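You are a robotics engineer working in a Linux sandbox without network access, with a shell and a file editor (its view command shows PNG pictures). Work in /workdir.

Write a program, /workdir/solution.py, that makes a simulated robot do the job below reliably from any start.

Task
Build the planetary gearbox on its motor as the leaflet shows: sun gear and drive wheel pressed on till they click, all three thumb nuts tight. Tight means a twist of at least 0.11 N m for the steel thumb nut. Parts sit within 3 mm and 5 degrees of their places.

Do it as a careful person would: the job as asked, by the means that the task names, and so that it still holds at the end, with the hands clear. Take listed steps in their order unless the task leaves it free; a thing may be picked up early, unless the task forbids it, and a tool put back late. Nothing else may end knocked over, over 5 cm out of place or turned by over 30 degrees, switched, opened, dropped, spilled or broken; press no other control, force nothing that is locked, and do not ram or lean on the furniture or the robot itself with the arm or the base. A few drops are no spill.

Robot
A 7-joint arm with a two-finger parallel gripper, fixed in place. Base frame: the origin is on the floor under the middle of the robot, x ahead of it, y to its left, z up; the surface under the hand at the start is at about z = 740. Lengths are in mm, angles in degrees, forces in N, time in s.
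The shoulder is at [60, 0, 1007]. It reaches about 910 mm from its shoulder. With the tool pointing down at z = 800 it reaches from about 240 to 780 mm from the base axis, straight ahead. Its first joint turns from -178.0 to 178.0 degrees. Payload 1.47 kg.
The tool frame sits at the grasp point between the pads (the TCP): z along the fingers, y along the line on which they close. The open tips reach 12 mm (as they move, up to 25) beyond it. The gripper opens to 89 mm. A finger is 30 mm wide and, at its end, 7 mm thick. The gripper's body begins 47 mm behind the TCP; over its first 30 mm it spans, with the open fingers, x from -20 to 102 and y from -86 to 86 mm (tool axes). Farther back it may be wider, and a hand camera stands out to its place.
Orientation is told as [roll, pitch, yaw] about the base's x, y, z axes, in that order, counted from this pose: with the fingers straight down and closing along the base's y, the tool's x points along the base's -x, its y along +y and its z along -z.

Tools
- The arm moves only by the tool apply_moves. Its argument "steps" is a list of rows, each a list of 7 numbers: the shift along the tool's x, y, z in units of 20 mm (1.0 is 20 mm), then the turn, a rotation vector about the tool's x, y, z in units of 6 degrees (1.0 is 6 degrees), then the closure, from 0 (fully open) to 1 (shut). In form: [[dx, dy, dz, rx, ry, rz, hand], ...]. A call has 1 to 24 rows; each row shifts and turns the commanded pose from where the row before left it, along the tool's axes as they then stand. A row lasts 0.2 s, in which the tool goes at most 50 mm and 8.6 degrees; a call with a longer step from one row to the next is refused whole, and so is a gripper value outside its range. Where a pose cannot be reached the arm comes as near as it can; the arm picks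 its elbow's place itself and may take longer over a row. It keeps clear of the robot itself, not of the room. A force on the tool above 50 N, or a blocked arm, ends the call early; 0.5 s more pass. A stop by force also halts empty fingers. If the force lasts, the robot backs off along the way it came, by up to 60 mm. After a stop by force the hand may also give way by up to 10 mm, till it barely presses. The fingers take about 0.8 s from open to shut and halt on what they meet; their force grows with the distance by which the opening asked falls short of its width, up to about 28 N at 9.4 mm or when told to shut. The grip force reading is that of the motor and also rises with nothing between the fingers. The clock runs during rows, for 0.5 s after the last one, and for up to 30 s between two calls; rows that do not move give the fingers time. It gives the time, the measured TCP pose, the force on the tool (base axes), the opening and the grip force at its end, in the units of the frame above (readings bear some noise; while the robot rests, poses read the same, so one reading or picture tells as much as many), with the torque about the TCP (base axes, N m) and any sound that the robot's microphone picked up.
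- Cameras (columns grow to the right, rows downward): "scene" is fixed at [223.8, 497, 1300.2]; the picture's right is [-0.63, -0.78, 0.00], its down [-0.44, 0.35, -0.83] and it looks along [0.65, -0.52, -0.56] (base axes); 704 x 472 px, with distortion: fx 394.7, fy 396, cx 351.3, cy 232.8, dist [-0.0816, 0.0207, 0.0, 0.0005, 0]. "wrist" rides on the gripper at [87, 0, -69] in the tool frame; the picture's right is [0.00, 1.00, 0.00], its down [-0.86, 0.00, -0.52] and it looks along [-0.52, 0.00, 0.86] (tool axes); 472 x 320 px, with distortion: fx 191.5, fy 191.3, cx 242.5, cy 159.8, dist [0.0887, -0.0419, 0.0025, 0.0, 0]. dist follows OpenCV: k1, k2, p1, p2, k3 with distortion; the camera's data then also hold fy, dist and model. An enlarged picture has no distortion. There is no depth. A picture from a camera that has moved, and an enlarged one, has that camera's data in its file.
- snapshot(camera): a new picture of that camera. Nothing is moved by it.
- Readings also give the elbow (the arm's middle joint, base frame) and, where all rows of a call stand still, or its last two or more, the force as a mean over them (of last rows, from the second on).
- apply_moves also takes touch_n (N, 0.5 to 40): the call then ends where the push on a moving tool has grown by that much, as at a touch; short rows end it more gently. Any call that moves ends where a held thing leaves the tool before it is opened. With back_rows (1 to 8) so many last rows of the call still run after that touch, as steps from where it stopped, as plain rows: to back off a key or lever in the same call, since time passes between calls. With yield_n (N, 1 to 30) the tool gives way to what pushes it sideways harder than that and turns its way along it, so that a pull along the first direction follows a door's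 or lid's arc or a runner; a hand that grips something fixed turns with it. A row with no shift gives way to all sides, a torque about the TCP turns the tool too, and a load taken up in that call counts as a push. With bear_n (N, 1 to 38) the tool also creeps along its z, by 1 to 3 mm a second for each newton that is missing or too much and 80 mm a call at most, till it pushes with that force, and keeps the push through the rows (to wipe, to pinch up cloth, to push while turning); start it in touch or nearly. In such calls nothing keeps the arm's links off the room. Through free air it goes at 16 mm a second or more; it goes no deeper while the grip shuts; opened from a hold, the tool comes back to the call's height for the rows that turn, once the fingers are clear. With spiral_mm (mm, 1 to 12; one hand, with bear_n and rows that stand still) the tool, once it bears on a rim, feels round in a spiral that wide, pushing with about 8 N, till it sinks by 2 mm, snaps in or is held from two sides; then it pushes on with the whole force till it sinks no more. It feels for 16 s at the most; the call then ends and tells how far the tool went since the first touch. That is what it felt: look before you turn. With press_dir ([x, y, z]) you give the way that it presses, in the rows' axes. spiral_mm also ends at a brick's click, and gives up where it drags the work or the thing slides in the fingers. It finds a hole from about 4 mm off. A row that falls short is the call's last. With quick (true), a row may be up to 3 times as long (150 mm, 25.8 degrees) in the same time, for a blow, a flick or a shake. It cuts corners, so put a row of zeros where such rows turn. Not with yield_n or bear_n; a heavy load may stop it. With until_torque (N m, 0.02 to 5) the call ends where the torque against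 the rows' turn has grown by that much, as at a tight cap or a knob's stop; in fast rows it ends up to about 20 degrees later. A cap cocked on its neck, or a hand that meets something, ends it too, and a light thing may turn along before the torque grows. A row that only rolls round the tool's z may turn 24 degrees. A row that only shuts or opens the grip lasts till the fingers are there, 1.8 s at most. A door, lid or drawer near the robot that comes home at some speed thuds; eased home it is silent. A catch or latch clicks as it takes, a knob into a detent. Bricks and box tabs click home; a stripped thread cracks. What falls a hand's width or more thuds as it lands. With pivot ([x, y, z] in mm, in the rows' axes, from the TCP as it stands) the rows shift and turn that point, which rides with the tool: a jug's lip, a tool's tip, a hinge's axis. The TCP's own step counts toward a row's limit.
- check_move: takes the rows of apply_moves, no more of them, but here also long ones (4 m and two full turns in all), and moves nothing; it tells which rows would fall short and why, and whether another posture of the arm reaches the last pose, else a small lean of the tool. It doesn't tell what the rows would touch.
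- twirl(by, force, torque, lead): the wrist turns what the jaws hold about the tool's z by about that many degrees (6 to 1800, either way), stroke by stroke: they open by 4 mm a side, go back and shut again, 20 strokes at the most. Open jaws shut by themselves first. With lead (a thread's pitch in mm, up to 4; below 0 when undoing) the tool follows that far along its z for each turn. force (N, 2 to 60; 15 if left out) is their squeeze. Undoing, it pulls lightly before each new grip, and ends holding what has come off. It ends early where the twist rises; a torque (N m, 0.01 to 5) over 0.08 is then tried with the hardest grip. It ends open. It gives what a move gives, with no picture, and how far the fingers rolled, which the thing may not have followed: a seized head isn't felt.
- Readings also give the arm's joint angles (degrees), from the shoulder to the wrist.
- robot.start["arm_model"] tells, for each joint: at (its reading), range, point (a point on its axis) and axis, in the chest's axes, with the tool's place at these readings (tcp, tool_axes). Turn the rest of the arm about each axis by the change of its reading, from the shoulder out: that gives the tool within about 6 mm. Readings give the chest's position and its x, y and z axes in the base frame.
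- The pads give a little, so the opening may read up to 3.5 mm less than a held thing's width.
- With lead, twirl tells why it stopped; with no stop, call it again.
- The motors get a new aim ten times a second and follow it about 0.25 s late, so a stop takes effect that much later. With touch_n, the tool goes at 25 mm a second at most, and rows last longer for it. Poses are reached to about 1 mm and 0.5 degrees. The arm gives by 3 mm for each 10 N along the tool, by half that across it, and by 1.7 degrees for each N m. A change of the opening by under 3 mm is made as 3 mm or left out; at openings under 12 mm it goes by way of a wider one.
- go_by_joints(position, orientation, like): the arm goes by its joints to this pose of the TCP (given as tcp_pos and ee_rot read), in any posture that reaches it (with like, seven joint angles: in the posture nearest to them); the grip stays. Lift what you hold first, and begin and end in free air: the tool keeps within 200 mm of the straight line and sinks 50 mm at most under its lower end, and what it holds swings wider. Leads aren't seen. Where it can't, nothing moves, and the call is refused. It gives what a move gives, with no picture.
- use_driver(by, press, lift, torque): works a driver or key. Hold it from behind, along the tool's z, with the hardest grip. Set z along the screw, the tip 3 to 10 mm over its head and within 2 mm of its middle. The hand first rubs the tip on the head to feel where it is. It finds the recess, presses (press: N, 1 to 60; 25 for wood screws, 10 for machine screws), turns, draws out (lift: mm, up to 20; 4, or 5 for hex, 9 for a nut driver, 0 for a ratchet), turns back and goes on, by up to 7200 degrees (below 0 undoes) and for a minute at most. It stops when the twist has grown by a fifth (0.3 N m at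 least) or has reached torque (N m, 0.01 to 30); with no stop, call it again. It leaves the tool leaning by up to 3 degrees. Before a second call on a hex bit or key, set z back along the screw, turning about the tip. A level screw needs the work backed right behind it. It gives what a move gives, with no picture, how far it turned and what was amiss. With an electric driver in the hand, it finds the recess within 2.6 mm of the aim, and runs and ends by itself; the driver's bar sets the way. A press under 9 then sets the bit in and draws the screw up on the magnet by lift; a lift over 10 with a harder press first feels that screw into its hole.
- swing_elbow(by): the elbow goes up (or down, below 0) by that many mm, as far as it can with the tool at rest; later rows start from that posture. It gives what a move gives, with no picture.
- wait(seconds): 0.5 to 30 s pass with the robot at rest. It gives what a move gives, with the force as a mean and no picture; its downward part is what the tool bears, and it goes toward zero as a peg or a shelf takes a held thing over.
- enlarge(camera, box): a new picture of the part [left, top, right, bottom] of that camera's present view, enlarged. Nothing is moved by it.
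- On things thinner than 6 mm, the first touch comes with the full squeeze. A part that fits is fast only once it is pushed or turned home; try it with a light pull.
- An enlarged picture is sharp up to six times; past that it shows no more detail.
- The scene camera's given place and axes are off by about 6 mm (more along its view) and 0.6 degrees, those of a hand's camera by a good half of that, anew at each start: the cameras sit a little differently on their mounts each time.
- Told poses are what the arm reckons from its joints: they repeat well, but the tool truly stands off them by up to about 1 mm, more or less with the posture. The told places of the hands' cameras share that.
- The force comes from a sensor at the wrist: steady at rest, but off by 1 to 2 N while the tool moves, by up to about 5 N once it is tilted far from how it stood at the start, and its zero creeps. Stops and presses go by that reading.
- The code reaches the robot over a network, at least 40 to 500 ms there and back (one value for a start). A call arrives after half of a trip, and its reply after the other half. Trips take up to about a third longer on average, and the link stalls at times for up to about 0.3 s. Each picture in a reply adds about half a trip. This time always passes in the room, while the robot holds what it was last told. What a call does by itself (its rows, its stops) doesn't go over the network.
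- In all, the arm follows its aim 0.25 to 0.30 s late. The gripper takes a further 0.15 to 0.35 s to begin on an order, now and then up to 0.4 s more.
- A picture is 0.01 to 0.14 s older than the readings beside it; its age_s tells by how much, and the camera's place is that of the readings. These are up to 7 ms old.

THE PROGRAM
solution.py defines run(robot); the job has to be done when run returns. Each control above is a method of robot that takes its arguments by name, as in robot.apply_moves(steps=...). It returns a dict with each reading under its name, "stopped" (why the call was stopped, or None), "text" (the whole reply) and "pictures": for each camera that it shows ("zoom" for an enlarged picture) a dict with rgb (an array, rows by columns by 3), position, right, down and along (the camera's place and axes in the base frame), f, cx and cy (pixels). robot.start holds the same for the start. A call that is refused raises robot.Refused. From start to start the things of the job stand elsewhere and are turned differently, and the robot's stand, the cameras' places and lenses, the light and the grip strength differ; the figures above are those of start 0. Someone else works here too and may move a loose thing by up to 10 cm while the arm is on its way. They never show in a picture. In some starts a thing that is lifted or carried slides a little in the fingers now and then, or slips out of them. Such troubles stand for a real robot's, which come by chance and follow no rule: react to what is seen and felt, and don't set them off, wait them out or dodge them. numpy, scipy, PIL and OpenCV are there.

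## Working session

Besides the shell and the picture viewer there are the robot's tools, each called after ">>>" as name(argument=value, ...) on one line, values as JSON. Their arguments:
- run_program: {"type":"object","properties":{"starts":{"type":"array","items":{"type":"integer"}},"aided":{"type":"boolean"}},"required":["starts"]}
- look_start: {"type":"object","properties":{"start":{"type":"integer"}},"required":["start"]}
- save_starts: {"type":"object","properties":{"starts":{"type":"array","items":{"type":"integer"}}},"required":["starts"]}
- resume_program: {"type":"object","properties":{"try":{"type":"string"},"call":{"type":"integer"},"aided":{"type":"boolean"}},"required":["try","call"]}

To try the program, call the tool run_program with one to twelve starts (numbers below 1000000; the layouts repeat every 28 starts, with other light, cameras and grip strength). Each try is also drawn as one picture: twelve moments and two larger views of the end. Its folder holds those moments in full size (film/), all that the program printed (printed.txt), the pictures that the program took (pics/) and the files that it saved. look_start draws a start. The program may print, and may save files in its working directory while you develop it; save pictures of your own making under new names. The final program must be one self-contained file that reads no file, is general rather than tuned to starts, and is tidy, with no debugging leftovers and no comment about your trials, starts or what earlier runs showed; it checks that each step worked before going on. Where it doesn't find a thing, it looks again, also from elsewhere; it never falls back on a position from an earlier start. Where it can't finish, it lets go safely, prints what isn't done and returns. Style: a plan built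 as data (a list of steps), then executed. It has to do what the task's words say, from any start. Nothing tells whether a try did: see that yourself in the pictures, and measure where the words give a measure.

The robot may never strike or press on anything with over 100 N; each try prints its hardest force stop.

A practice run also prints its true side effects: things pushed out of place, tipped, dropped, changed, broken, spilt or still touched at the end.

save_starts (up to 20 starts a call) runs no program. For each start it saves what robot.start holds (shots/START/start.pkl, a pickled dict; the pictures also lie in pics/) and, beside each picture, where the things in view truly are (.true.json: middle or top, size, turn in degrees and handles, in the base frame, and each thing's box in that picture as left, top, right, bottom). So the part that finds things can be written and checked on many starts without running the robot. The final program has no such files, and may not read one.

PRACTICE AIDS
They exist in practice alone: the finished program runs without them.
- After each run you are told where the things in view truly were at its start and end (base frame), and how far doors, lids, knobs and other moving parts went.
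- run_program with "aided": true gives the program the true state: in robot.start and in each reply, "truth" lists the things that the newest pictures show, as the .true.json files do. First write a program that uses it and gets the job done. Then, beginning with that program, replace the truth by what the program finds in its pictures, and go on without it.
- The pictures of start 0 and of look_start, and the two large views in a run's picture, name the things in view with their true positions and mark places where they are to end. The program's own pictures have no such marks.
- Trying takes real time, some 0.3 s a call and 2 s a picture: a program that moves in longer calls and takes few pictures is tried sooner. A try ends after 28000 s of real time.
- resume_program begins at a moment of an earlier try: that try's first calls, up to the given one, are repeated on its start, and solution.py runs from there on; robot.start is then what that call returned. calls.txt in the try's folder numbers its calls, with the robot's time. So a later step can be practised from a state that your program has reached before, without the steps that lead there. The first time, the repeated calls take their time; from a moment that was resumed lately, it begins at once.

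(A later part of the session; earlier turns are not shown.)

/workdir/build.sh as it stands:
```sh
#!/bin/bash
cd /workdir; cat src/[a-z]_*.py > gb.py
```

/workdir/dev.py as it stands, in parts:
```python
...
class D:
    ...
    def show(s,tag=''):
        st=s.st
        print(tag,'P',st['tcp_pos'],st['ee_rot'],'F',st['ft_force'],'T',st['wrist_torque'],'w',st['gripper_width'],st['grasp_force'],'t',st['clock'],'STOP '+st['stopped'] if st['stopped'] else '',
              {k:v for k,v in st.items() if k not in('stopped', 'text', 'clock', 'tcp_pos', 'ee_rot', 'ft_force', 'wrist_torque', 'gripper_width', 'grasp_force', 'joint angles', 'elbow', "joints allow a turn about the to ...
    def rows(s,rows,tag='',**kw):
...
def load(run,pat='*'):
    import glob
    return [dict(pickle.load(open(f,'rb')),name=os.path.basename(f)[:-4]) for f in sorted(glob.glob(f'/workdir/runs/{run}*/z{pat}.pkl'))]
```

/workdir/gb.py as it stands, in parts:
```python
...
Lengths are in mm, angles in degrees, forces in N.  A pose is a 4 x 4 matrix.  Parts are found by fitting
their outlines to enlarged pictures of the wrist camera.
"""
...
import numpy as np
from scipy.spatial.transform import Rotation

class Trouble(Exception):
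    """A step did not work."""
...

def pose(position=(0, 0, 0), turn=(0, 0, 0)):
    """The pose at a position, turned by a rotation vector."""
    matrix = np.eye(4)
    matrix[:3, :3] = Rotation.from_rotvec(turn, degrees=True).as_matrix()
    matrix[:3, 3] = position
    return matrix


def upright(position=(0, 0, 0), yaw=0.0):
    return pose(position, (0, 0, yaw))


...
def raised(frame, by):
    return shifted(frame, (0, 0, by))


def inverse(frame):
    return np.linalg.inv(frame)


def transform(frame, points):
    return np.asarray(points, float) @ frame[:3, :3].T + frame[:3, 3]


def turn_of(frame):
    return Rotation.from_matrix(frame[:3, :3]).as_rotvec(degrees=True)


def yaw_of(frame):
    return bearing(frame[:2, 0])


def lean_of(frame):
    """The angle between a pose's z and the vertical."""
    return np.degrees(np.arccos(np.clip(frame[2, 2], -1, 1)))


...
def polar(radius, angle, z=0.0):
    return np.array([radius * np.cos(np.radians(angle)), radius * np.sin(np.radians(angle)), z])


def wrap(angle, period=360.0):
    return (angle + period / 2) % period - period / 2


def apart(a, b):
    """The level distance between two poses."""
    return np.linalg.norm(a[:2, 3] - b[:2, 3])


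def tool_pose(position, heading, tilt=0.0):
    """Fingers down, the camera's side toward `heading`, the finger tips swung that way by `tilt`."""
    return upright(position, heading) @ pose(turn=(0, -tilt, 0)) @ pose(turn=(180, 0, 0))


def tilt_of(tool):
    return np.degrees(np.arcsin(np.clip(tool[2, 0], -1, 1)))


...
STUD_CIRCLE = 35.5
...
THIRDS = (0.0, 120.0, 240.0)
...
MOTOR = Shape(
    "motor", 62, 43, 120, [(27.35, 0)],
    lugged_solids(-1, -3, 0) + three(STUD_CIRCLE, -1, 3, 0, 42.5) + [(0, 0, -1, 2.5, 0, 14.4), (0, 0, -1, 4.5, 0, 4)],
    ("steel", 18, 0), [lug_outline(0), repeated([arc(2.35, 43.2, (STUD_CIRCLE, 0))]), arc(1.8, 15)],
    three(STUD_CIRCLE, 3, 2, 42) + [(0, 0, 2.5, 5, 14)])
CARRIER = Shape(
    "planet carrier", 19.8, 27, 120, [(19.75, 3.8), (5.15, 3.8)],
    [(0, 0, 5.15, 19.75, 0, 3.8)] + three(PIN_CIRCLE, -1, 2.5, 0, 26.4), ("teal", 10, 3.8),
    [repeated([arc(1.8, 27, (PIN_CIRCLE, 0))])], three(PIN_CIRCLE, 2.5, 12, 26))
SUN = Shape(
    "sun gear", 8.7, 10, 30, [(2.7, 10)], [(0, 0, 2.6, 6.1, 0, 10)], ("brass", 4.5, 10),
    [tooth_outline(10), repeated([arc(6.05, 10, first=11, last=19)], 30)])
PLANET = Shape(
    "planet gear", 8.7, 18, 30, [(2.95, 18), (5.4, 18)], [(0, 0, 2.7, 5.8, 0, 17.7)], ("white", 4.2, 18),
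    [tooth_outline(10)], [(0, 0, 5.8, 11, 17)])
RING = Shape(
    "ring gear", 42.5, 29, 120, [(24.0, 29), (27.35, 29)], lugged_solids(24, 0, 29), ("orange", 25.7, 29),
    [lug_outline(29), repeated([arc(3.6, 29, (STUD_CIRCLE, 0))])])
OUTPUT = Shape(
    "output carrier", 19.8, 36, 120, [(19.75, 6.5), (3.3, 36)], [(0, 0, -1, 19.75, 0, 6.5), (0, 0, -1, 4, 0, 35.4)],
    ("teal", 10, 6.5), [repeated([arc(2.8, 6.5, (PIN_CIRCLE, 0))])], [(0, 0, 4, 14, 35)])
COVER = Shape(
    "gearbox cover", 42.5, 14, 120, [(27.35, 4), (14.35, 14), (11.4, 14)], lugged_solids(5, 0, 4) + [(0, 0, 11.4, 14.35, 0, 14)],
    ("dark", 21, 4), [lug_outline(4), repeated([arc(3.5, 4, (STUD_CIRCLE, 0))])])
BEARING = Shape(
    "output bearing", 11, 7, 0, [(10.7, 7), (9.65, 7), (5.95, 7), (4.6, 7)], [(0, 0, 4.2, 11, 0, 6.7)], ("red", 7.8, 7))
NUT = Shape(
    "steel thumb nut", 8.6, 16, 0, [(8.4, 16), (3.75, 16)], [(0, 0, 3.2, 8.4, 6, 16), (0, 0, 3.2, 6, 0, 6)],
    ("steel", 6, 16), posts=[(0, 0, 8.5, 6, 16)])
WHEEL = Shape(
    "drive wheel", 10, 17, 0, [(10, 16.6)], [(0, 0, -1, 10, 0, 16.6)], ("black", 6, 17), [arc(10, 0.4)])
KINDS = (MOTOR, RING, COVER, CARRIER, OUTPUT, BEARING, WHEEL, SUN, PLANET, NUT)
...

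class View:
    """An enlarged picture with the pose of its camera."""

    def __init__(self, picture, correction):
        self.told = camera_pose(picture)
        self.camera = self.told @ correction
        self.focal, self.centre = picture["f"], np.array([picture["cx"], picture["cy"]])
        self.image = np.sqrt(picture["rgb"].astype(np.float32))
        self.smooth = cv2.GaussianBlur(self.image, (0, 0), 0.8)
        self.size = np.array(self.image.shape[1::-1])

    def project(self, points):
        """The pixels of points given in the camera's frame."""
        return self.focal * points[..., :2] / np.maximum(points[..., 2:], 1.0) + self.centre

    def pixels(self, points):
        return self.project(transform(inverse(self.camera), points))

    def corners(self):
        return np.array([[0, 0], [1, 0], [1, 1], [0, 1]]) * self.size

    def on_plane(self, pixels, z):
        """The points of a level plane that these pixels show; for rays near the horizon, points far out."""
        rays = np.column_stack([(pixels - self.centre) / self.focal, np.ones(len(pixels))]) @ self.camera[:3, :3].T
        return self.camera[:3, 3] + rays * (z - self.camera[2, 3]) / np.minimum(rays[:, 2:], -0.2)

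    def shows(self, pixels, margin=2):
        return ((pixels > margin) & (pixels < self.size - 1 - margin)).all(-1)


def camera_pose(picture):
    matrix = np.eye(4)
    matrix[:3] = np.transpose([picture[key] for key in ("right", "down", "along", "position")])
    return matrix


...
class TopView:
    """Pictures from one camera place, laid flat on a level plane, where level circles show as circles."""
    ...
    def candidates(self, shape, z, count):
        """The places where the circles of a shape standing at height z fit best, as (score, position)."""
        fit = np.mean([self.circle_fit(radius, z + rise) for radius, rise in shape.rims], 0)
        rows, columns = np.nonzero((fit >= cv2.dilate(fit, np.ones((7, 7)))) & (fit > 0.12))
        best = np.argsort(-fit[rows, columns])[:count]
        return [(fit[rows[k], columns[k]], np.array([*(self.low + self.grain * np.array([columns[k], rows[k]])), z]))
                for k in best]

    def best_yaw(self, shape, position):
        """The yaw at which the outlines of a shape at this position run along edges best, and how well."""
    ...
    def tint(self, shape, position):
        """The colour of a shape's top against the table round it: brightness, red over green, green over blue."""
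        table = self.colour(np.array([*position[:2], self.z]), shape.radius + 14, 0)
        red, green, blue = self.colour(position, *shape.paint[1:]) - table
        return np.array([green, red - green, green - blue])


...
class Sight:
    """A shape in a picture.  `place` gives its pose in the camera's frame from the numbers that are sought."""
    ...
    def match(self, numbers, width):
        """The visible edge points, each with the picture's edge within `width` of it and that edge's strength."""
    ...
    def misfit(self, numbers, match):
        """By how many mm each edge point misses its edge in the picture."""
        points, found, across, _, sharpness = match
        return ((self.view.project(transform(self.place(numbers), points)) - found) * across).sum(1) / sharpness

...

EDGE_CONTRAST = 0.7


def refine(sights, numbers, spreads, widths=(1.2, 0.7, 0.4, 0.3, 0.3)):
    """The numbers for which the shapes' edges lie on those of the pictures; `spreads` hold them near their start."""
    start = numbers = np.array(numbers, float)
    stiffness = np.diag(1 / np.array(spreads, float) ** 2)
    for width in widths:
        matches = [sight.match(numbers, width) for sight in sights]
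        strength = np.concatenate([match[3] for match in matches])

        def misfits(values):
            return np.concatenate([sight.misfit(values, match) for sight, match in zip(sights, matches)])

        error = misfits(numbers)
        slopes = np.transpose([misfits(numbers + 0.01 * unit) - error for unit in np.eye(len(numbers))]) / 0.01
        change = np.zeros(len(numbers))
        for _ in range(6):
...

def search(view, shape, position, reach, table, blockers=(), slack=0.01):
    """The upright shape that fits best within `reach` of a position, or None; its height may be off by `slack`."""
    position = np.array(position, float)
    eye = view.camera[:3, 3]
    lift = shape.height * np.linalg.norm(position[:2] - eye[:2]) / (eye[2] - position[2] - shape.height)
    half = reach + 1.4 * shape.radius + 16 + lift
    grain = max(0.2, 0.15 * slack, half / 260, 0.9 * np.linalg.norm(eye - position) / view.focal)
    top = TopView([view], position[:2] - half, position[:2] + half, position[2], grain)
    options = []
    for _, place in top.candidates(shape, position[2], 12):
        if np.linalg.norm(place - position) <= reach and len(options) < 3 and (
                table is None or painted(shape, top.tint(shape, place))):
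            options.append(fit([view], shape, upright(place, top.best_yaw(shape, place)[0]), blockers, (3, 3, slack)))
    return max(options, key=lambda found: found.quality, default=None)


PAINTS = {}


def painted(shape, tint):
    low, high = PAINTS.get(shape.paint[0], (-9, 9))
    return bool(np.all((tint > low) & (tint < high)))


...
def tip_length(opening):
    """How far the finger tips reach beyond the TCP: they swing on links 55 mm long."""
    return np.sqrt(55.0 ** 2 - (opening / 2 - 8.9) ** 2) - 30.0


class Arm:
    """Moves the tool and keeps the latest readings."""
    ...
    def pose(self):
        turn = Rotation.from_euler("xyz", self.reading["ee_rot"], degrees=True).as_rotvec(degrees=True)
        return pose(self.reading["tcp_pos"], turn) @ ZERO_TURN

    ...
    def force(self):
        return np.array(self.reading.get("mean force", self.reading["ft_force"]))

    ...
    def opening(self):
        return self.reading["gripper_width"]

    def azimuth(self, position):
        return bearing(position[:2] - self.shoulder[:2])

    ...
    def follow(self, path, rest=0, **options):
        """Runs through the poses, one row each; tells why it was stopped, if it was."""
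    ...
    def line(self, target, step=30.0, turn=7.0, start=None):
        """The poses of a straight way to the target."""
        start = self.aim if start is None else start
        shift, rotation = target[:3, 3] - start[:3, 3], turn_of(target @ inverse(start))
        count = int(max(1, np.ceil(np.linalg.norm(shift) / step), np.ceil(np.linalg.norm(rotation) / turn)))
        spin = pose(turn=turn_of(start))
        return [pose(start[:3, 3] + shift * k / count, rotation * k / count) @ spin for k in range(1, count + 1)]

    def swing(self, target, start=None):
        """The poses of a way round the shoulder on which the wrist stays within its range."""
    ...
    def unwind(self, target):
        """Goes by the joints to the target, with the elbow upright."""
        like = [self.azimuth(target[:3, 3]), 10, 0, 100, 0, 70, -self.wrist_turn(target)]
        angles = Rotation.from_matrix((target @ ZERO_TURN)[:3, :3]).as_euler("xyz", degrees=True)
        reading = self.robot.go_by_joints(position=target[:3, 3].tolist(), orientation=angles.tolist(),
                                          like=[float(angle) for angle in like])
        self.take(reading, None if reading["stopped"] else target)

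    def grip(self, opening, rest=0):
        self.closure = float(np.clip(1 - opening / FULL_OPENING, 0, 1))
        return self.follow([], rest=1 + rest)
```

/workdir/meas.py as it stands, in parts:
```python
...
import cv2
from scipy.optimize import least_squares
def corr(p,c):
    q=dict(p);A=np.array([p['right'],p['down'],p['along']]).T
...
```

```bash
cd /workdir/src; python3 - <<'EOF'
t=open('c_vision.py').read()
i=t.index('PAINTS = {}')
t=t[:i]+'''def painted(shape, tint):
    low, high = PAINTS[shape.paint[0]]
    return bool(np.all((tint > low) & (tint < high)))
'''
t=t.replace('''EDGE_CONTRAST = 0.7


''','').replace('''

class View:''','''
EDGE_CONTRAST = 0.7

# The least and the most that a colour differs from the table's: brightness, red over green, green over blue.
PAINTS = {
    "orange": ((-1.2, 0.25, 0.0), (0.4, 1.0, 0.9)),
    "dark": ((-1.3, -0.3, -0.5), (-0.1, 0.05, -0.06)),
    "teal": ((-1.2, -1.1, -0.55), (0.3, -0.28, -0.08)),
    "red": ((-1.7, 0.3, -0.4), (0.0, 1.3, 0.2)),
    "black": ((-3.0, -0.3, -0.5), (-0.75, 0.15, 0.15)),
    "brass": ((-1.3, -0.1, 0.3), (0.9, 0.4, 1.6)),
    "white": ((-0.1, -0.25, -0.5), (1.2, 0.02, -0.06)),
    "steel": ((-1.0, -0.25, -0.5), (1.3, 0.04, -0.02)),
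}


class View:''',1)
t=t.replace("def search(view, shape, position, reach, table, blockers=(), slack=0.01):","def search(view, shape, position, reach, blockers=(), slack=0.01, on_table=False):")
t=t.replace('''len(options) < 3 and (
                table is None or painted''','''len(options) < 3 and (
                not on_table or painted''')
t+='''

class Camera:
    """The wrist camera.  `correction` leads from the pose that it is told to have to its true one."""

    def __init__(self, robot, arm):
        self.robot, self.arm = robot, arm
        self.lens = robot.start["pictures"]["wrist"]
        self.told_mount = inverse(arm.pose) @ camera_pose(self.lens)
        self.correction = np.eye(4)

    @property
    def mount(self):
        return self.told_mount @ self.correction

    def tool_of(self, view):
        """The tool's pose at a picture, which tells it more finely than the readings do."""
        return view.told @ inverse(self.told_mount)

    def enlarge(self, box):
        reply = self.robot.enlarge(camera="wrist", box=[int(round(side)) for side in box])
        return View(reply["pictures"]["zoom"], self.correction)

    def aim_at(self, centre, radius):
        """An enlarged picture of a ball round a point."""
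        lens = self.lens
        corners = np.array([polar(radius, angle) for angle in range(0, 360, 30)])
        points = transform(inverse(self.arm.pose @ self.mount), centre) + corners
        flat = points[:, :2] / np.maximum(points[:, 2:], 1.0)
        square = np.minimum((flat ** 2).sum(1, keepdims=True), 2.0)
        pixels = lens["f"] * flat * (1 + lens["dist"][0] * square + lens["dist"][1] * square ** 2) + (lens["cx"], lens["cy"])
        size = np.array(lens["rgb"].shape[1::-1])
        half = np.minimum(np.maximum(np.ptp(pixels, axis=0) / 2, size / 12), size / 2)
        middle = np.clip((pixels.min(0) + pixels.max(0)) / 2, half, size - half)
        return self.enlarge([*(middle - half), *(middle + half)])

    def tiles(self):
        """Enlarged pictures of all that shows above the open fingers."""
        height, width = self.lens["rgb"].shape[:2]
        return [self.enlarge([left * width, top * height, (left + 0.315) * width, (top + 0.325) * height])
                for top in (0, 0.31) for left in (0.055, 0.35, 0.645)]
'''
open('c_vision.py','w').write(t)
t=open('a_head.py').read()
t=t.replace("from scipy.spatial","from scipy.optimize import least_squares\nfrom scipy.spatial")
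open('a_head.py','w').write(t)
EOF
cat > e_bench.py <<'EOF'


# ------------------------------------------------------------------------------------- what is on the table

TABLE_GUESS = 740.0
PLATE_HEIGHT = 48.5
TRAVEL_HEIGHT = 150.0
GOOD_FIT = 0.5
KIT = {MOTOR.name: 1, RING.name: 1, COVER.name: 1, CARRIER.name: 1, OUTPUT.name: 1, BEARING.name: 1, WHEEL.name: 1,
       SUN.name: 1, PLANET.name: 3, NUT.name: 3}


class Bench:
    """Finds the motor and the loose parts, and knows where there is room."""

    def __init__(self, arm, camera):
        self.arm, self.camera = arm, camera
        self.table = TABLE_GUESS
        self.things = []
        self.overviews = []

    def of_kind(self, shape):
        return sorted((thing for thing in self.things if thing.shape is shape), key=lambda thing: -thing.quality)

    def missing(self):
        return [shape for shape in KINDS if len(self.of_kind(shape)) < KIT[shape.name]]

    def stations(self, azimuth):
        """Two poses for the tool that together show the table in one direction, near and far."""
        foot = self.arm.shoulder * (1, 1, 0)
        return [tool_pose(foot + polar(radius, azimuth, self.table + 260), azimuth, tilt)
                for radius, tilt in ((480, 0), (550, 31))]

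    def survey(self):
        """Looks over the table, direction by direction, till the whole kit is found."""
        first = self.arm.azimuth(self.arm.pose[:3, 3])
        toward = -1 if first > 0 else 1
        ahead = [first + toward * 20 + 38 * k for k in (0, toward, -toward, 2 * toward, -2 * toward)]
        self.arm.unwind(self.stations(ahead[0])[0])
        while ahead and self.missing():
            motors = self.of_kind(MOTOR)
            if motors:
                ahead.sort(key=lambda azimuth: abs(azimuth - self.arm.azimuth(motors[0].pose[:3, 3])))
            stations = self.stations(ahead.pop(0))
            for station in stations[::-1] if tilt_of(self.arm.aim) > 15 else stations:
                self.arm.follow(self.arm.swing(station), rest=1)
                self.look_round()

    def look_round(self, kinds=KINDS):
        """Notes the things that show from where the arm stands."""
        views = self.camera.tiles()
        self.overviews.append(views)
        corners = np.vstack([view.on_plane(view.corners(), self.table) for view in views])[:, :2]
        eye = views[0].camera[:2, 3]
        top = TopView(views, np.maximum(corners.min(0), eye - 450), np.minimum(corners.max(0), eye + 450), self.table, 0.75)
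        leads = []
        for shape in kinds:
            for score, place in top.candidates(shape, self.table + PLATE_HEIGHT * (shape is MOTOR), 25):
                if shape.period == 120 and shape.radius > 30:
                    score = min(score, 1.5 * top.best_yaw(shape, place)[1])
                if score > 0.35 and painted(shape, top.tint(shape, place)):
                    leads.append((shape, place, score))
        pictures = []
        for shape, place, _ in sorted(leads, key=lambda lead: (-lead[0].radius // 15, -lead[2])):
            if any(self.overlap(thing, shape, place) and (thing.shape is shape or thing.shape.radius > 2 * shape.radius)
                   for thing in self.things):
                continue
            near = [view for where, view in pictures if np.linalg.norm(where - place) < 5]
            if not near:
                near = [self.camera.aim_at(place + (0, 0, shape.height / 2), shape.radius + 22)]
                pictures.append((place, near[0]))
            found = search(near[0], shape, place, 5, slack=4, on_table=True)
            if found and found.quality > GOOD_FIT:
                self.note(found)

    @staticmethod
    def overlap(thing, shape, place):
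        return np.linalg.norm(thing.pose[:2, 3] - place[:2]) < 0.65 * (thing.shape.radius + shape.radius)

    def note(self, found):
        """Keeps a find, unless something else fits better at its place."""
        rivals = [thing for thing in self.things if self.overlap(thing, found.shape, found.pose[:3, 3])]
        if all(thing.quality < found.quality for thing in rivals):
            self.things = [thing for thing in self.things if not any(thing is rival for rival in rivals)] + [found]

    def calibrate(self):
        """Finds how the camera truly sits on the hand, from views of the motor from several sides."""
        arm, camera, motor = self.arm, self.camera, self.of_kind(MOTOR)[0]
        centre = motor.pose[:3, 3]
        outward = arm.azimuth(centre)
        views, finds = [], []
        for turn, back in ((0, 80), (-120, 0), (0, 0), (120, 0)):
            station = tool_pose(centre + polar(-back, outward, 75), outward + turn)
            arm.follow(arm.swing(raised(station, 35)) + arm.line(station, start=raised(station, 35))
                       if not views else arm.swing(station), rest=2)
            view = camera.aim_at(centre + (0, 0, 18), 58)
            found = search(view, MOTOR, centre, 20, slack=4)
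            if found:
                found = fit([view], MOTOR, found.pose, shift=(3, 3, 5), turn=(1, 1, 3))
            if found and found.quality > GOOD_FIT:
                views.append(view)
                finds.append(found.pose @ upright(yaw=120 * round(wrap(yaw_of(motor.pose) - yaw_of(found.pose)) / 120)))
        if len(views) < 3:
            raise Trouble("the motor did not show well enough to calibrate the camera")

        def placer(view):
            return lambda n: inverse(view.told @ pose(n[:3], n[3:6])) @ motor.pose @ upright(n[6:9], n[9])

        marks = np.array([polar(STUD_CIRCLE, angle, z) for angle in THIRDS for z in (0, 43)])
        spreads = np.array([4, 4, 4, 0.5, 0.5, 0.5, 20, 20, 20, 10])

        def misfits(numbers):
            return np.concatenate([(view.project(transform(placer(view)(numbers), marks))
                                    - view.pixels(transform(seen, marks))).ravel()
                                   for view, seen in zip(views, finds)] + [numbers / spreads])

        numbers = least_squares(misfits, np.zeros(10)).x
        numbers = refine([Sight(view, MOTOR, placer(view)) for view in views], numbers, spreads, (0.7, 0.4, 0.3, 0.3))
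        camera.correction = pose(numbers[:3], numbers[3:6])
        motor.pose = motor.pose @ upright(numbers[6:9], numbers[9])
        self.table = motor.pose[2, 3] - PLATE_HEIGHT
EOF
cd ..; ./build.sh; cat > hook.py <<'EOF'
"""Dev-only logging around gb."""
import gb, pickle, time, json, numpy as np, cv2, sys, os
from gb import *
LOG=[];N=[0];T0=time.time()
def f1(a,n=1): return '['+' '.join(f'{x:.{n}f}' for x in np.ravel(a))+']'
STD=('stopped','text','clock','tcp_pos','ee_rot','ft_force','wrist_torque','gripper_width','grasp_force','joint angles','elbow',"joints allow a turn about the tool's z of",'chest position','chest axes','truth','pictures','mean force')
class Spy:
    def __init__(s,robot): s.r=robot;s.start=robot.start;s.Refused=robot.Refused;s.n=0;s.truth=None;s.log=open('log.txt','w',buffering=1)
    def __getattr__(s,name):
        def call(**kw):
            s.n+=1
            try: r=getattr(s.r,name)(**kw)
            except s.r.Refused as e: say(f'#{s.n} {name} REFUSED {e}');raise
            if r.get('truth'): s.truth=r['truth']
            if 'tcp_pos' in r:
                k={a:b for a,b in kw.items() if a not in('steps','position','orientation','like')}
                ex={a:b for a,b in r.items() if a not in STD}
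                say(f"#{s.n} t{r['clock']:.0f} {name.replace('apply_moves','mv')}{len(kw.get('steps',[])) or ''} {k or ''} P{f1(r['tcp_pos'])} R{f1(r['ee_rot'])} F{f1(r.get('mean force',r['ft_force']))} T{f1(r['wrist_torque'],2)} w{r['gripper_width']} g{r['grasp_force']} {'STOP '+r['stopped'] if r['stopped'] else ''} {ex or ''}")
            elif name=='check_move': say(f"#{s.n} check {r['text']}")
            return r
        return call
SPY=[None]
def say(*a): print(*a,file=SPY[0].log if SPY[0] else sys.stdout)
def overlay(view,shape,where,blockers=(),k=1,im=None):
    if im is None: im=cv2.resize((view.image**2).round().astype(np.uint8),None,fx=k,fy=k,interpolation=cv2.INTER_CUBIC)
    s=Sight(view,shape,lambda n:inverse(view.camera)@where,list(blockers));m=s.match(None,0.4)
    ok=(np.abs(s.misfit(None,m))<0.15+0.5/m[4])&(m[3]>0.1)
    for u,o in zip(view.pixels(transform(where,m[0])),ok):
        cv2.circle(im,tuple(int(round(((v+.5)*k-.5)*16)) for v in u),9,(0,255,0) if o else (255,0,255),-1,cv2.LINE_AA,4)
    return im
def spy(robot,pictures=True):
    s=SPY[0]=Spy(robot);os.makedirs('v',exist_ok=True)
    enl=Camera.enlarge
    def enlarge(self,box):
        v=enl(self,box);v.id=s.n
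        if pictures: pickle.dump(dict(rgb=(v.image**2).round().astype(np.uint8),told=v.told,camera=v.camera,f=v.focal,c=v.centre,tool=self.tool_of(v),w=self.arm.opening),open(f'v/{s.n:04d}.pkl','wb'))
        return v
    Camera.enlarge=enlarge
    fit0=gb.fit;search0=gb.search;depth=[0]
    def report(tag,views,shape,r,blockers):
        if r is None: say(f'   {tag} {shape.name} v{[v.id for v in views]} none');return
        say(f'   {tag} {shape.name} v{[v.id for v in views]} {f1(r.pose[:3,3],2)} yaw {yaw_of(r.pose):.1f} lean {lean_of(r.pose):.1f} q {r.quality:.2f}')
        LOG.append(dict(tag=tag,ids=[v.id for v in views],shape=shape.name,pose=r.pose,q=r.quality,blockers=[(b.name if isinstance(b,Shape) else b.opening,w) for b,w in blockers]))
        pickle.dump(LOG,open('fits.pkl','wb'))
    def fit(views,shape,guess,blockers=(),*a,**k):
        r=fit0(views,shape,guess,blockers,*a,**k)
        if not depth[0]: report('fit',views,shape,r,blockers)
        return r
    def search(view,shape,position,reach,blockers=(),*a,**k):
        depth[0]+=1
        try: r=search0(view,shape,position,reach,blockers,*a,**k)
        finally: depth[0]-=1
        report('search',[view],shape,r,blockers);return r
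    gb.fit=fit;gb.search=search
    return s
def loadview(run,i):
    d=pickle.load(open(f'{run}/v/{i:04d}.pkl','rb'))
    t=d['told'];v=View(dict(rgb=d['rgb'],f=d['f'],cx=d['c'][0],cy=d['c'][1],right=t[:3,0],down=t[:3,1],along=t[:3,2],position=t[:3,3]),np.eye(4))
    v.camera=d['camera'];v.id=i;v.tool=d['tool'];v.w=d['w'];return v
def layout(start):
    th={}
    for s in (start%28,):
        for c in['scene','wrist']:
            for t in json.load(open(f'/workdir/shots/{s}/pics/000_{c}.true.json'))['things']: th[(t['name'],tuple(t['centre']))]=t
    return list(th.values())
EOF
cat > solution.py <<'EOF'
import sys; sys.path.insert(0,'/workdir')
import gb,hook
from gb import *
from hook import say,f1
def run(robot):
    robot=hook.spy(robot)
    arm=Arm(robot);cam=Camera(robot,arm);b=Bench(arm,cam)
    b.survey()
    for t in b.things: say('THING',t.shape.name,f1(t.pose[:3,3]),'%.2f'%t.quality)
    print('missing',[s.name for s in b.missing()],'n',len(b.things),'stations',len(b.overviews),'minq %.2f'%min(t.quality for t in b.things),'t',arm.reading['clock'])
    b.calibrate();M=b.of_kind(MOTOR)[0].pose
    print('CAL',f1(cam.correction[:3,3],2),f1(turn_of(cam.correction),2),f1(M[:3,3],2),'%.2f'%yaw_of(M),'r %.0f'%np.hypot(M[0,3]-60,M[1,3]))
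    out=arm.azimuth(M[:3,3])
    arm.grip(0)
    T=tool_pose(M[:3,3]+polar(4,out+90,15+tip_length(0)+6),out)
    arm.follow(arm.swing(raised(T,45))+arm.line(T,start=raised(T,45)),rest=2)
    arm.follow(arm.line(raised(T,-12),step=0.6),touch_n=3)
    arm.follow([],rest=3)
    for k in range(3): arm.follow(arm.line(raised(arm.aim,-1)),rest=3)
    print('touch: predicted TCP z %.2f'%(T[2,3]-6),arm.reading['tcp_pos'],arm.force)
    for k in range(5): arm.follow(arm.line(raised(arm.aim,1)),rest=3)
    arm.follow(arm.line(raised(T,80)));arm.grip(89)
    for t in b.things:
        p=t.pose[:3,3]
        if t.shape is MOTOR or np.hypot(p[0]-60,p[1])>600: continue
        az=arm.azimuth(p);p=np.array([p[0],p[1],b.table])
        far=apart(t.pose,M)>150
        vs=[]
        for back,z,turn in ((80,120,0),(0,120,90),(0,65 if far else 120,-90)):
            T=tool_pose(p+polar(-back,az,z),az+turn)
            if not vs: arm.follow(arm.swing(raised(T,30))+[T],rest=2)
            else: arm.follow(arm.swing(T),rest=2)
            v=cam.aim_at(p+(0,0,t.shape.height/2),t.shape.radius+14);vs.append(v)
            r=gb.search(v,t.shape,p,15,slack=1,on_table=True)
        if r: gb.fit(vs,t.shape,r.pose,shift=(3,3,3))
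        arm.follow(arm.line(raised(T,b.table+150-T[2,3])))
EOF
```

```text
(no output)
```

>>> run_program(starts=[0,29,60,15,20,110], aided=true)

```text
start 0: the program ran to its end; ended at 291 s after 220 calls; force stops 0; side effects: none; picture: runs/007_start0/film.png
truly, at the start (base frame, mm): planet carrier middle [519.0, 34.0, 754.0], turned 100.0 degrees; planet gear middle [629.0, 332.0, 749.0], turned -78.0 degrees; planet gear middle [476.0, 116.0, 749.0], turned 72.0 degrees; planet gear middle [561.0, 357.0, 749.0], turned 106.0 degrees; ring gear middle [596.0, -66.0, 754.0], turned 119.0 degrees; output carrier middle [369.0, -157.0, 758.0], turned 166.0 degrees; gearbox cover middle [428.0, -29.0, 747.0], turned 62.0 degrees; output bearing middle [422.0, 150.0, 743.0], turned 154.0 degrees; sun gear middle [708.0, 19.0, 745.0], turned 3.0 degrees; steel thumb nut middle [540.0, 211.0, 748.0], turned -110.0 degrees; steel thumb nut middle [557.0, 272.0, 748.0], turned -137.0 degrees; steel thumb nut middle [715.0, 70.0, 748.0], turned -172.0 degrees; filament drive wheel middle [756.0, -68.0, 749.0], turned 127.0 degrees; motor strap middle [557.0, -355.0, 744.0], turned -95.0 degrees; shaft coupler middle [642.0, -335.0, 752.0], turned 90.0 degrees; lift motor middle [542.0, -435.0, 770.0], turned -84.0 degrees
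truly, at the end (base frame, mm): planet carrier middle [519.0, 34.0, 754.0], turned 100.0 degrees; planet gear middle [629.0, 332.0, 749.0], turned -78.0 degrees; planet gear middle [476.0, 116.0, 749.0], turned 72.0 degrees; planet gear middle [561.0, 357.0, 749.0], turned 106.0 degrees; ring gear middle [596.0, -66.0, 754.0], turned 119.0 degrees; output carrier middle [369.0, -157.0, 758.0], turned 166.0 degrees; gearbox cover middle [428.0, -29.0, 747.0], turned 62.0 degrees; output bearing middle [422.0, 150.0, 743.0], turned 154.0 degrees; steel thumb nut middle [540.0, 211.0, 748.0], turned -110.0 degrees; steel thumb nut middle [557.0, 272.0, 748.0], turned -137.0 degrees; leaflet middle [901.0, 5.0, 873.0], turned -89.0 degrees
missing ['planet gear'] n 13 stations 10 minq 0.57 t 101.8
CAL [3.85 -0.50 -0.59] [-0.36 -0.51 0.37] [597.35 100.97 790.70] -0.14 r 547
touch: predicted TCP z 829.97 [594.9, 106.8, 826.9] [-1.84 -0.19  6.56]

start 29: the program ran to its end; ended at 180 s after 154 calls; force stops 0; side effects: none; picture: runs/007_start29/film.png
truly, at the start (base frame, mm): planet carrier middle [384.0, 313.0, 754.0], turned 56.0 degrees; planet gear middle [724.0, 21.0, 749.0], turned 135.0 degrees; planet gear middle [641.0, 315.0, 749.0], turned -103.0 degrees; planet gear middle [696.0, 194.0, 749.0], turned -135.0 degrees; ring gear middle [524.0, 254.0, 754.0], turned -83.0 degrees; output carrier middle [442.0, -95.0, 758.0], turned -98.0 degrees; gearbox cover middle [635.0, -77.0, 747.0], turned 30.0 degrees; output bearing middle [418.0, 25.0, 743.0], turned 31.0 degrees; sun gear middle [507.0, 183.0, 745.0], turned 174.0 degrees; steel thumb nut middle [580.0, 8.0, 748.0], turned -132.0 degrees; steel thumb nut middle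 [570.0, 351.0, 748.0], turned 156.0 degrees; steel thumb nut middle [671.0, 112.0, 748.0], turned -79.0 degrees; filament drive wheel middle [684.0, -234.0, 749.0], turned -108.0 degrees; motor strap middle [557.0, -355.0, 744.0], turned -95.0 degrees; lift motor middle [542.0, -435.0, 770.0], turned -84.0 degrees; shaft coupler middle [642.0, -335.0, 752.0], turned 90.0 degrees
truly, at the end (base frame, mm): planet carrier middle [384.0, 313.0, 754.0], turned 56.0 degrees; planet gear middle [724.0, 21.0, 749.0], turned 135.0 degrees; planet gear middle [641.0, 315.0, 749.0], turned -103.0 degrees; planet gear middle [696.0, 194.0, 749.0], turned -135.0 degrees; ring gear middle [524.0, 254.0, 754.0], turned -83.0 degrees; output carrier middle [442.0, -95.0, 758.0], turned -98.0 degrees; gearbox cover middle [635.0, -77.0, 747.0], turned 30.0 degrees; output bearing middle [418.0, 25.0, 743.0], turned 31.0 degrees; sun gear middle [507.0, 183.0, 745.0], turned 174.0 degrees; steel thumb nut middle [580.0, 8.0, 748.0], turned -132.0 degrees; steel thumb nut middle [570.0, 351.0, 748.0], turned 156.0 degrees; steel thumb nut middle [671.0, 112.0, 748.0], turned -79.0 degrees; filament drive wheel middle [684.0, -234.0, 749.0], turned -108.0 degrees; leaflet middle [865.0, 54.0, 873.0], turned -89.0 degrees; shaft coupler middle [642.0, -335.0, 752.0], turned 90.0 degrees; motor strap middle [557.0, -355.0, 744.0], turned -95.0 degrees
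missing [] n 14 stations 4 minq 0.55 t 27.2
CAL [-0.02 -0.77 1.06] [-0.16 -0.07 -0.15] [595.97 99.72 783.87] -0.11 r 545
touch: predicted TCP z 823.14 [594.9, 103.7, 827.5] [-1.8  -0.7   6.41]

start 60: the program ran to its end; ended at 267 s after 178 calls; force stops 0; side effects: none; picture: runs/007_start60/film.png
truly, at the start (base frame, mm): planet carrier middle [730.0, 188.0, 754.0], turned -143.0 degrees; planet gear middle [481.0, 88.0, 749.0], turned 124.0 degrees; planet gear middle [702.0, 122.0, 749.0], turned 37.0 degrees; planet gear middle [594.0, 9.0, 749.0], turned -8.0 degrees; ring gear middle [371.0, 51.0, 754.0], turned 102.0 degrees; output carrier middle [520.0, -26.0, 758.0], turned 33.0 degrees; gearbox cover middle [710.0, 32.0, 747.0], turned -31.0 degrees; output bearing middle [623.0, -164.0, 743.0], turned -158.0 degrees; sun gear middle [491.0, 157.0, 745.0], turned 114.0 degrees; steel thumb nut middle [572.0, 276.0, 748.0], turned -128.0 degrees; steel thumb nut middle [470.0, 29.0, 748.0], turned -19.0 degrees; steel thumb nut middle [351.0, 273.0, 748.0], turned 57.0 degrees; filament drive wheel middle [492.0, -112.0, 749.0], turned 109.0 degrees
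truly, at the end (base frame, mm): planet carrier middle [730.0, 188.0, 754.0], turned -143.0 degrees; planet gear middle [481.0, 88.0, 749.0], turned 124.0 degrees; planet gear middle [702.0, 122.0, 749.0], turned 37.0 degrees; planet gear middle [594.0, 9.0, 749.0], turned -8.0 degrees; ring gear middle [371.0, 51.0, 754.0], turned 102.0 degrees; output carrier middle [520.0, -26.0, 758.0], turned 33.0 degrees; gearbox cover middle [710.0, 32.0, 747.0], turned -31.0 degrees; output bearing middle [623.0, -164.0, 743.0], turned -158.0 degrees; sun gear middle [491.0, 157.0, 745.0], turned 114.0 degrees; steel thumb nut middle [572.0, 276.0, 748.0], turned -128.0 degrees; steel thumb nut middle [470.0, 29.0, 748.0], turned -19.0 degrees; steel thumb nut middle [351.0, 273.0, 748.0], turned 57.0 degrees; filament drive wheel middle [492.0, -112.0, 749.0], turned 109.0 degrees; shaft coupler middle [642.0, -285.0, 752.0], turned 90.0 degrees; motor strap middle [557.0, -305.0, 744.0], turned -95.0 degrees; jog knob middle [712.0, -295.0, 748.0], turned 90.0 degrees
missing [] n 14 stations 4 minq 0.61 t 40.7
CAL [3.53 1.94 -1.12] [0.19 0.04 -0.35] [595.51 149.59 792.12] 119.88 r 556
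touch: predicted TCP z 831.39 [594.4, 153.7, 827.6] [-3.7  -1.21  7.75]

start 15: the program ran to its end; ended at 234 s after 185 calls; force stops 0; side effects: none; picture: runs/007_start15/film.png
truly, at the start (base frame, mm): planet carrier middle [339.0, -370.0, 754.0], turned 99.0 degrees; planet gear middle [234.0, -553.0, 749.0], turned -166.0 degrees; planet gear middle [112.0, -470.0, 749.0], turned 70.0 degrees; planet gear middle [244.0, -434.0, 749.0], turned -46.0 degrees; ring gear middle [144.0, -387.0, 754.0], turned -16.0 degrees; output carrier middle [29.0, -460.0, 758.0], turned 23.0 degrees; gearbox cover middle [21.0, -587.0, 747.0], turned -111.0 degrees; output bearing middle [-44.0, -499.0, 743.0], turned -93.0 degrees; sun gear middle [441.0, -670.0, 745.0], turned -92.0 degrees; steel thumb nut middle [432.0, -514.0, 748.0], turned 122.0 degrees; steel thumb nut middle [226.0, -626.0, 748.0], turned 32.0 degrees; steel thumb nut middle [69.0, -727.0, 748.0], turned -146.0 degrees; filament drive wheel middle [22.0, -381.0, 749.0], turned -119.0 degrees
truly, at the end (base frame, mm): planet carrier middle [304.0, -298.0, 754.0], turned 109.0 degrees; planet gear middle [234.0, -553.0, 749.0], turned -166.0 degrees; planet gear middle [112.0, -470.0, 749.0], turned 70.0 degrees; planet gear middle [244.0, -434.0, 749.0], turned -46.0 degrees; ring gear middle [144.0, -387.0, 754.0], turned -16.0 degrees; output carrier middle [29.0, -460.0, 758.0], turned 23.0 degrees; gearbox cover middle [21.0, -587.0, 747.0], turned -111.0 degrees; output bearing middle [-44.0, -499.0, 743.0], turned -93.0 degrees; sun gear middle [441.0, -670.0, 745.0], turned -92.0 degrees; steel thumb nut middle [432.0, -514.0, 748.0], turned 122.0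 degrees; steel thumb nut middle [226.0, -626.0, 748.0], turned 32.0 degrees; steel thumb nut middle [69.0, -727.0, 748.0], turned -146.0 degrees; filament drive wheel middle [22.0, -381.0, 749.0], turned -119.0 degrees; leaflet middle [137.0, -863.0, 873.0], turned -178.0 degrees; jog knob middle [-295.0, -662.0, 748.0], turned 0.0 degrees; stop sleeve middle [-355.0, -662.0, 770.0], turned -180.0 degrees
missing [] n 14 stations 6 minq 0.57 t 45.4
CAL [-0.78 -4.13 -0.74] [-0.23 -0.13 0.12] [149.20 -545.79 779.52] 29.90 r 553
touch: predicted TCP z 818.80 [153.7, -544.6, 827.1] [-0.4   2.2   5.64]

start 20: the program ran to its end; ended at 132 s after 108 calls; force stops 0; side effects: none; picture: runs/007_start20/film.png
truly, at the start (base frame, mm): planet carrier middle [740.0, 42.0, 754.0], turned -29.0 degrees; planet gear middle [789.0, -27.0, 749.0], turned -93.0 degrees; planet gear middle [858.0, 68.0, 749.0], turned -6.0 degrees; planet gear middle [624.0, -150.0, 749.0], turned -177.0 degrees; ring gear middle [807.0, -344.0, 754.0], turned -54.0 degrees; output carrier middle [675.0, -328.0, 758.0], turned 29.0 degrees; gearbox cover middle [519.0, -262.0, 747.0], turned 131.0 degrees; output bearing middle [722.0, -163.0, 743.0], turned -82.0 degrees; sun gear middle [843.0, -42.0, 745.0], turned -5.0 degrees; steel thumb nut middle [673.0, 133.0, 748.0], turned -122.0 degrees; steel thumb nut middle [771.0, 101.0, 748.0], turned -30.0 degrees; steel thumb nut middle [521.0, 2.0, 748.0], turned -132.0 degrees; filament drive wheel middle [663.0, -154.0, 749.0], turned 118.0 degrees
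truly, at the end (base frame, mm): planet carrier middle [740.0, 42.0, 754.0], turned -29.0 degrees; planet gear middle [789.0, -27.0, 749.0], turned -93.0 degrees; planet gear middle [624.0, -150.0, 749.0], turned -177.0 degrees; ring gear middle [807.0, -344.0, 754.0], turned -54.0 degrees; output carrier middle [675.0, -328.0, 758.0], turned 29.0 degrees; gearbox cover middle [519.0, -262.0, 747.0], turned 131.0 degrees; sun gear middle [843.0, -42.0, 745.0], turned -5.0 degrees; steel thumb nut middle [673.0, 133.0, 748.0], turned -122.0 degrees; steel thumb nut middle [521.0, 2.0, 748.0], turned -132.0 degrees; filament drive wheel middle [663.0, -154.0, 749.0], turned 118.0 degrees; motor strap middle [657.0, -505.0, 744.0], turned -95.0 degrees; shaft coupler middle [742.0, -485.0, 752.0], turned 90.0 degrees; lift motor middle [642.0, -585.0, 770.0], turned -84.0 degrees; brass bushing middle [740.0, -540.0, 752.0], turned -90.0 degrees; jog knob middle [812.0, -495.0, 748.0], turned 90.0 degrees; brass bushing middle [740.0, -595.0, 752.0], turned -90.0 degrees
missing [] n 14 stations 4 minq 0.56 t 34.7
CAL [2.13 -2.66 -2.67] [-0.25 0.15 0.23] [695.10 -50.10 783.09] -0.08 r 637
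touch: predicted TCP z 822.37 [695.2, -46.5, 827.2] [-2.14  0.34  5.7 ]

start 110: the program ran to its end; ended at 217 s after 130 calls; force stops 0; side effects: none; picture: runs/007_start110/film.png
truly, at the start (base frame, mm): planet carrier middle [682.0, -46.0, 754.0], turned -152.0 degrees; planet gear middle [358.0, 55.0, 749.0], turned -140.0 degrees; planet gear middle [734.0, 56.0, 749.0], turned 101.0 degrees; planet gear middle [639.0, 234.0, 749.0], turned -147.0 degrees; ring gear middle [440.0, -165.0, 754.0], turned 12.0 degrees; output carrier middle [510.0, 17.0, 758.0], turned 121.0 degrees; gearbox cover middle [580.0, -244.0, 747.0], turned -144.0 degrees; output bearing middle [744.0, -91.0, 743.0], turned -14.0 degrees; sun gear middle [568.0, 111.0, 745.0], turned 9.0 degrees; steel thumb nut middle [599.0, 169.0, 748.0], turned 104.0 degrees; steel thumb nut middle [667.0, -203.0, 748.0], turned -171.0 degrees; steel thumb nut middle [410.0, 169.0, 748.0], turned -20.0 degrees; filament drive wheel middle [534.0, 72.0, 749.0], turned 88.0 degrees
truly, at the end (base frame, mm): planet carrier middle [682.0, -46.0, 754.0], turned -152.0 degrees; planet gear middle [451.0, 53.0, 749.0], turned -149.0 degrees; planet gear middle [734.0, 56.0, 749.0], turned 101.0 degrees; planet gear middle [639.0, 234.0, 749.0], turned -147.0 degrees; ring gear middle [440.0, -165.0, 754.0], turned 12.0 degrees; output carrier middle [510.0, 17.0, 758.0], turned 121.0 degrees; gearbox cover middle [580.0, -244.0, 747.0], turned -144.0 degrees; output bearing middle [744.0, -91.0, 743.0], turned -14.0 degrees; sun gear middle [568.0, 111.0, 745.0], turned 9.0 degrees; steel thumb nut middle [599.0, 169.0, 748.0], turned 104.0 degrees; steel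 thumb nut middle [667.0, -203.0, 748.0], turned -171.0 degrees; steel thumb nut middle [410.0, 169.0, 748.0], turned -20.0 degrees; filament drive wheel middle [534.0, 72.0, 749.0], turned 88.0 degrees; leaflet middle [896.0, 101.0, 873.0], turned -95.0 degrees
missing [] n 14 stations 2 minq 0.54 t 20.0
CAL [-0.82 0.92 0.93] [-0.31 -0.15 0.00] [596.06 -0.17 789.30] -0.31 r 536
touch: predicted TCP z 828.57 [596.4, 4.6, 827.5] [-2.15  0.15  6.28]
```

```bash
cd /workdir; grep -A10 touch_n runs/007_start0/log.txt | cut -c1-260;  grep -A3 touch_n runs/007_start15/log.txt | cut -c1-260; for s in 0 29 60 15 20 110; do echo == $s; grep THING runs/007_start$s/log.txt | awk '{printf "%s:%s ", $2,$NF}'; echo; grep -E "^   fit" runs/007_start$s/log.txt | grep -v motor | sed -E 's/v\[[^]]*\]//; s/lean 0.0//' | cut -c8-; done
```

```text
#145 t139 mv20 {'touch_n': 3} P[594.5 106.7 827.0] R[0.1 -0.1 -169.3] F[0.0 0.0 0.3] T[0.01 0.03 0.01] w0.0 g22.7 STOP stopped in row 20: the force on the tool changed by as much as was asked; the commanded pose now lies on the row's line, as far along as the 
#146 t141 mv3  P[594.7 106.6 827.0] R[0.1 -0.1 -169.3] F[0.0 0.1 0.3] T[-0.01 0.01 0.00] w0.0 g22.5  
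#147 t142 mv4  P[594.9 106.8 826.9] R[0.1 -0.1 -169.3] F[0.1 0.2 2.1] T[-0.03 0.00 0.01] w0.0 g22.6  
#148 t144 mv4  P[594.9 106.8 826.9] R[0.2 -0.1 -169.3] F[-0.7 0.0 4.8] T[-0.03 0.03 0.01] w0.0 g22.4  
#149 t146 mv4  P[594.9 106.8 826.9] R[0.2 -0.1 -169.3] F[-1.8 -0.2 6.6] T[-0.01 0.07 0.00] w0.0 g22.5  
#150 t147 mv4  P[594.9 106.8 826.9] R[0.2 -0.1 -169.3] F[-0.8 0.0 4.8] T[-0.03 0.04 0.01] w0.0 g22.8  
#151 t149 mv4  P[594.9 106.8 826.9] R[0.1 -0.1 -169.3] F[0.0 0.2 3.0] T[0.01 0.03 0.00] w0.0 g22.6  
#152 t150 mv4  P[594.7 106.8 826.9] R[0.1 -0.2 -169.3] F[0.2 0.2 0.9] T[0.02 0.06 0.00] w0.0 g22.4  
#153 t152 mv4  P[594.9 106.8 828.0] R[0.1 -0.1 -169.3] F[0.0 -0.2 0.0] T[0.03 0.00 0.00] w0.0 g22.8  
#154 t153 mv4  P[595.1 106.7 828.9] R[0.1 -0.1 -169.3] F[0.1 -0.1 -0.0] T[0.00 0.02 0.00] w0.0 g22.5  
#155 t155 mv3  P[596.1 105.0 915.9] R[0.1 -0.1 -169.3] F[-0.2 0.1 -0.3] T[-0.04 -0.02 0.00] w0.0 g23.0  
#102 t75 mv20 {'touch_n': 3} P[153.6 -545.5 827.2] R[0.0 0.3 99.3] F[-0.1 0.1 0.6] T[0.01 0.00 0.00] w0.0 g21.5 STOP stopped in row 3: the force on the tool changed by as much as was asked; the commanded pose now lies on the row's line, as far along as the too
#103 t76 mv3  P[153.6 -544.4 827.2] R[0.0 0.3 99.3] F[-0.1 -0.0 -0.1] T[0.03 0.02 -0.01] w0.0 g22.0  
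#104 t78 mv4  P[153.7 -544.6 827.1] R[0.0 0.3 99.3] F[-0.1 0.1 1.6] T[0.00 0.01 0.00] w0.0 g22.4  
#105 t80 mv4  P[153.7 -544.6 827.1] R[0.0 0.3 99.3] F[-0.3 1.1 3.9] T[0.06 -0.02 0.00] w0.0 g22.1  
== 0
motor:0.57 ring:0.76 gearbox:0.59 output:0.91 planet:0.75 output:0.75 planet:0.79 drive:0.92 sun:0.90 planet:0.69 steel:0.71 steel:0.69 steel:0.78 
ring gear  [602.32 -61.60 742.58] yaw 88.6  q 0.71
gearbox cover  [435.16 -31.20 743.66] yaw 31.2  q 0.57
output carrier  [369.08 -155.77 742.73] yaw 15.6  q 0.32
planet carrier  [519.58 35.22 743.86] yaw 69.6  q 0.34
output bearing  [422.30 151.83 741.65] yaw 0.0  q 0.28
planet gear  [476.05 117.23 743.18] yaw 11.1  q 0.34
steel thumb nut  [557.16 272.45 743.03] yaw 0.0  q 0.28
steel thumb nut  [540.75 212.17 743.45] yaw 0.0  q 0.32
== 29
motor:0.59 ring:0.69 gearbox:0.62 output:0.89 planet:0.80 output:0.58 sun:0.80 steel:0.62 steel:0.67 planet:0.64 drive:0.96 planet:0.70 planet:0.66 steel:0.55 
ring gear  [515.77 252.20 735.56] yaw 7.3  q 0.60
gearbox cover  [637.94 -83.81 736.85] yaw 0.1  q 0.54
output carrier  [440.84 -95.03 735.50] yaw 111.0  q 0.40
planet carrier  [383.44 312.36 736.33] yaw 26.3  q 0.73
output bearing  [416.85 26.35 734.54] yaw 0.0  q 0.29
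sun gear  [505.73 183.10 736.23] yaw 24.0  q 0.57
steel thumb nut  [578.80 7.81 736.36] yaw 0.0  q 0.37
== 60
motor:0.70 ring:0.80 gearbox:0.61 output:0.94 steel:0.97 steel:0.89 drive:0.80 planet:0.85 sun:0.99 planet:0.86 steel:0.65 planet:0.82 planet:0.83 output:0.93 
ring gear  [376.24 52.07 744.11] yaw 71.9  q 0.74
output carrier  [518.82 -26.46 743.94] yaw 3.0  q 0.75
steel thumb nut  [468.24 28.73 744.75] yaw 0.0  q 0.59
steel thumb nut  [349.81 272.70 744.08] yaw 0.0  q 0.66
drive wheel  [490.32 -112.86 743.88] yaw 0.0  q 0.51
planet gear  [479.39 87.94 744.39] yaw 3.9  q 0.75
sun gear  [489.25 156.54 743.97] yaw 23.8  q 0.84
planet gear  [591.99 8.94 744.39] yaw 22.4  q 0.81
steel thumb nut  [570.34 275.53 744.31] yaw 0.0  q 0.55
output bearing  [621.21 -163.84 744.22] yaw 0.0  q 0.64
== 15
ring:0.77 planet:0.85 output:0.90 planet:0.72 drive:0.83 planet:0.79 planet:0.78 output:0.57 steel:0.58 sun:0.88 steel:0.70 motor:0.66 gearbox:0.72 steel:0.62 
ring gear  [141.14 -393.15 731.60] yaw 73.5  q 0.74
output carrier  [28.25 -458.49 731.86] yaw 112.6  q 0.52
planet gear  [111.49 -468.87 732.33] yaw 10.5  q 0.61
drive wheel  [20.98 -379.86 732.06] yaw 0.0  q 0.56
planet gear  [243.45 -432.75 732.29] yaw 14.0  q 0.49
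planet gear  [233.77 -551.42 731.24] yaw 13.9  q 0.24
output bearing  [-43.47 -497.90 731.33] yaw 0.0  q 0.34
gearbox cover  [12.83 -583.01 733.07] yaw 99.4  q 0.56
== 20
steel:0.92 planet:0.67 planet:0.88 planet:0.81 planet:0.71 sun:0.89 steel:0.58 steel:0.63 output:0.56 motor:0.63 ring:0.75 gearbox:0.61 output:0.91 drive:0.83 
steel thumb nut  [519.55 1.46 735.69] yaw 0.0  q 0.32
planet gear  [621.33 -150.17 735.43] yaw 2.7  q 0.49
gearbox cover  [522.04 -257.11 736.31] yaw 100.6  q 0.58
== 110
motor:0.79 ring:0.77 gearbox:0.54 output:0.92 planet:0.90 planet:0.82 steel:0.72 drive:0.93 sun:0.95 steel:0.63 planet:0.76 output:0.69 planet:0.69 steel:0.85 
ring gear  [440.48 -173.29 741.28] yaw 102.0  q 0.65
gearbox cover  [573.93 -239.22 742.58] yaw 65.8  q 0.57
output carrier  [508.78 16.86 741.58] yaw 90.4  q 0.53
steel thumb nut  [409.41 168.29 741.52] yaw 0.0  q 0.33
drive wheel  [532.78 71.24 741.63] yaw 0.0  q 0.34
sun gear  [566.54 110.05 742.06] yaw 8.3  q 0.38
steel thumb nut  [597.97 169.24 741.40] yaw 0.0  q 0.30
```

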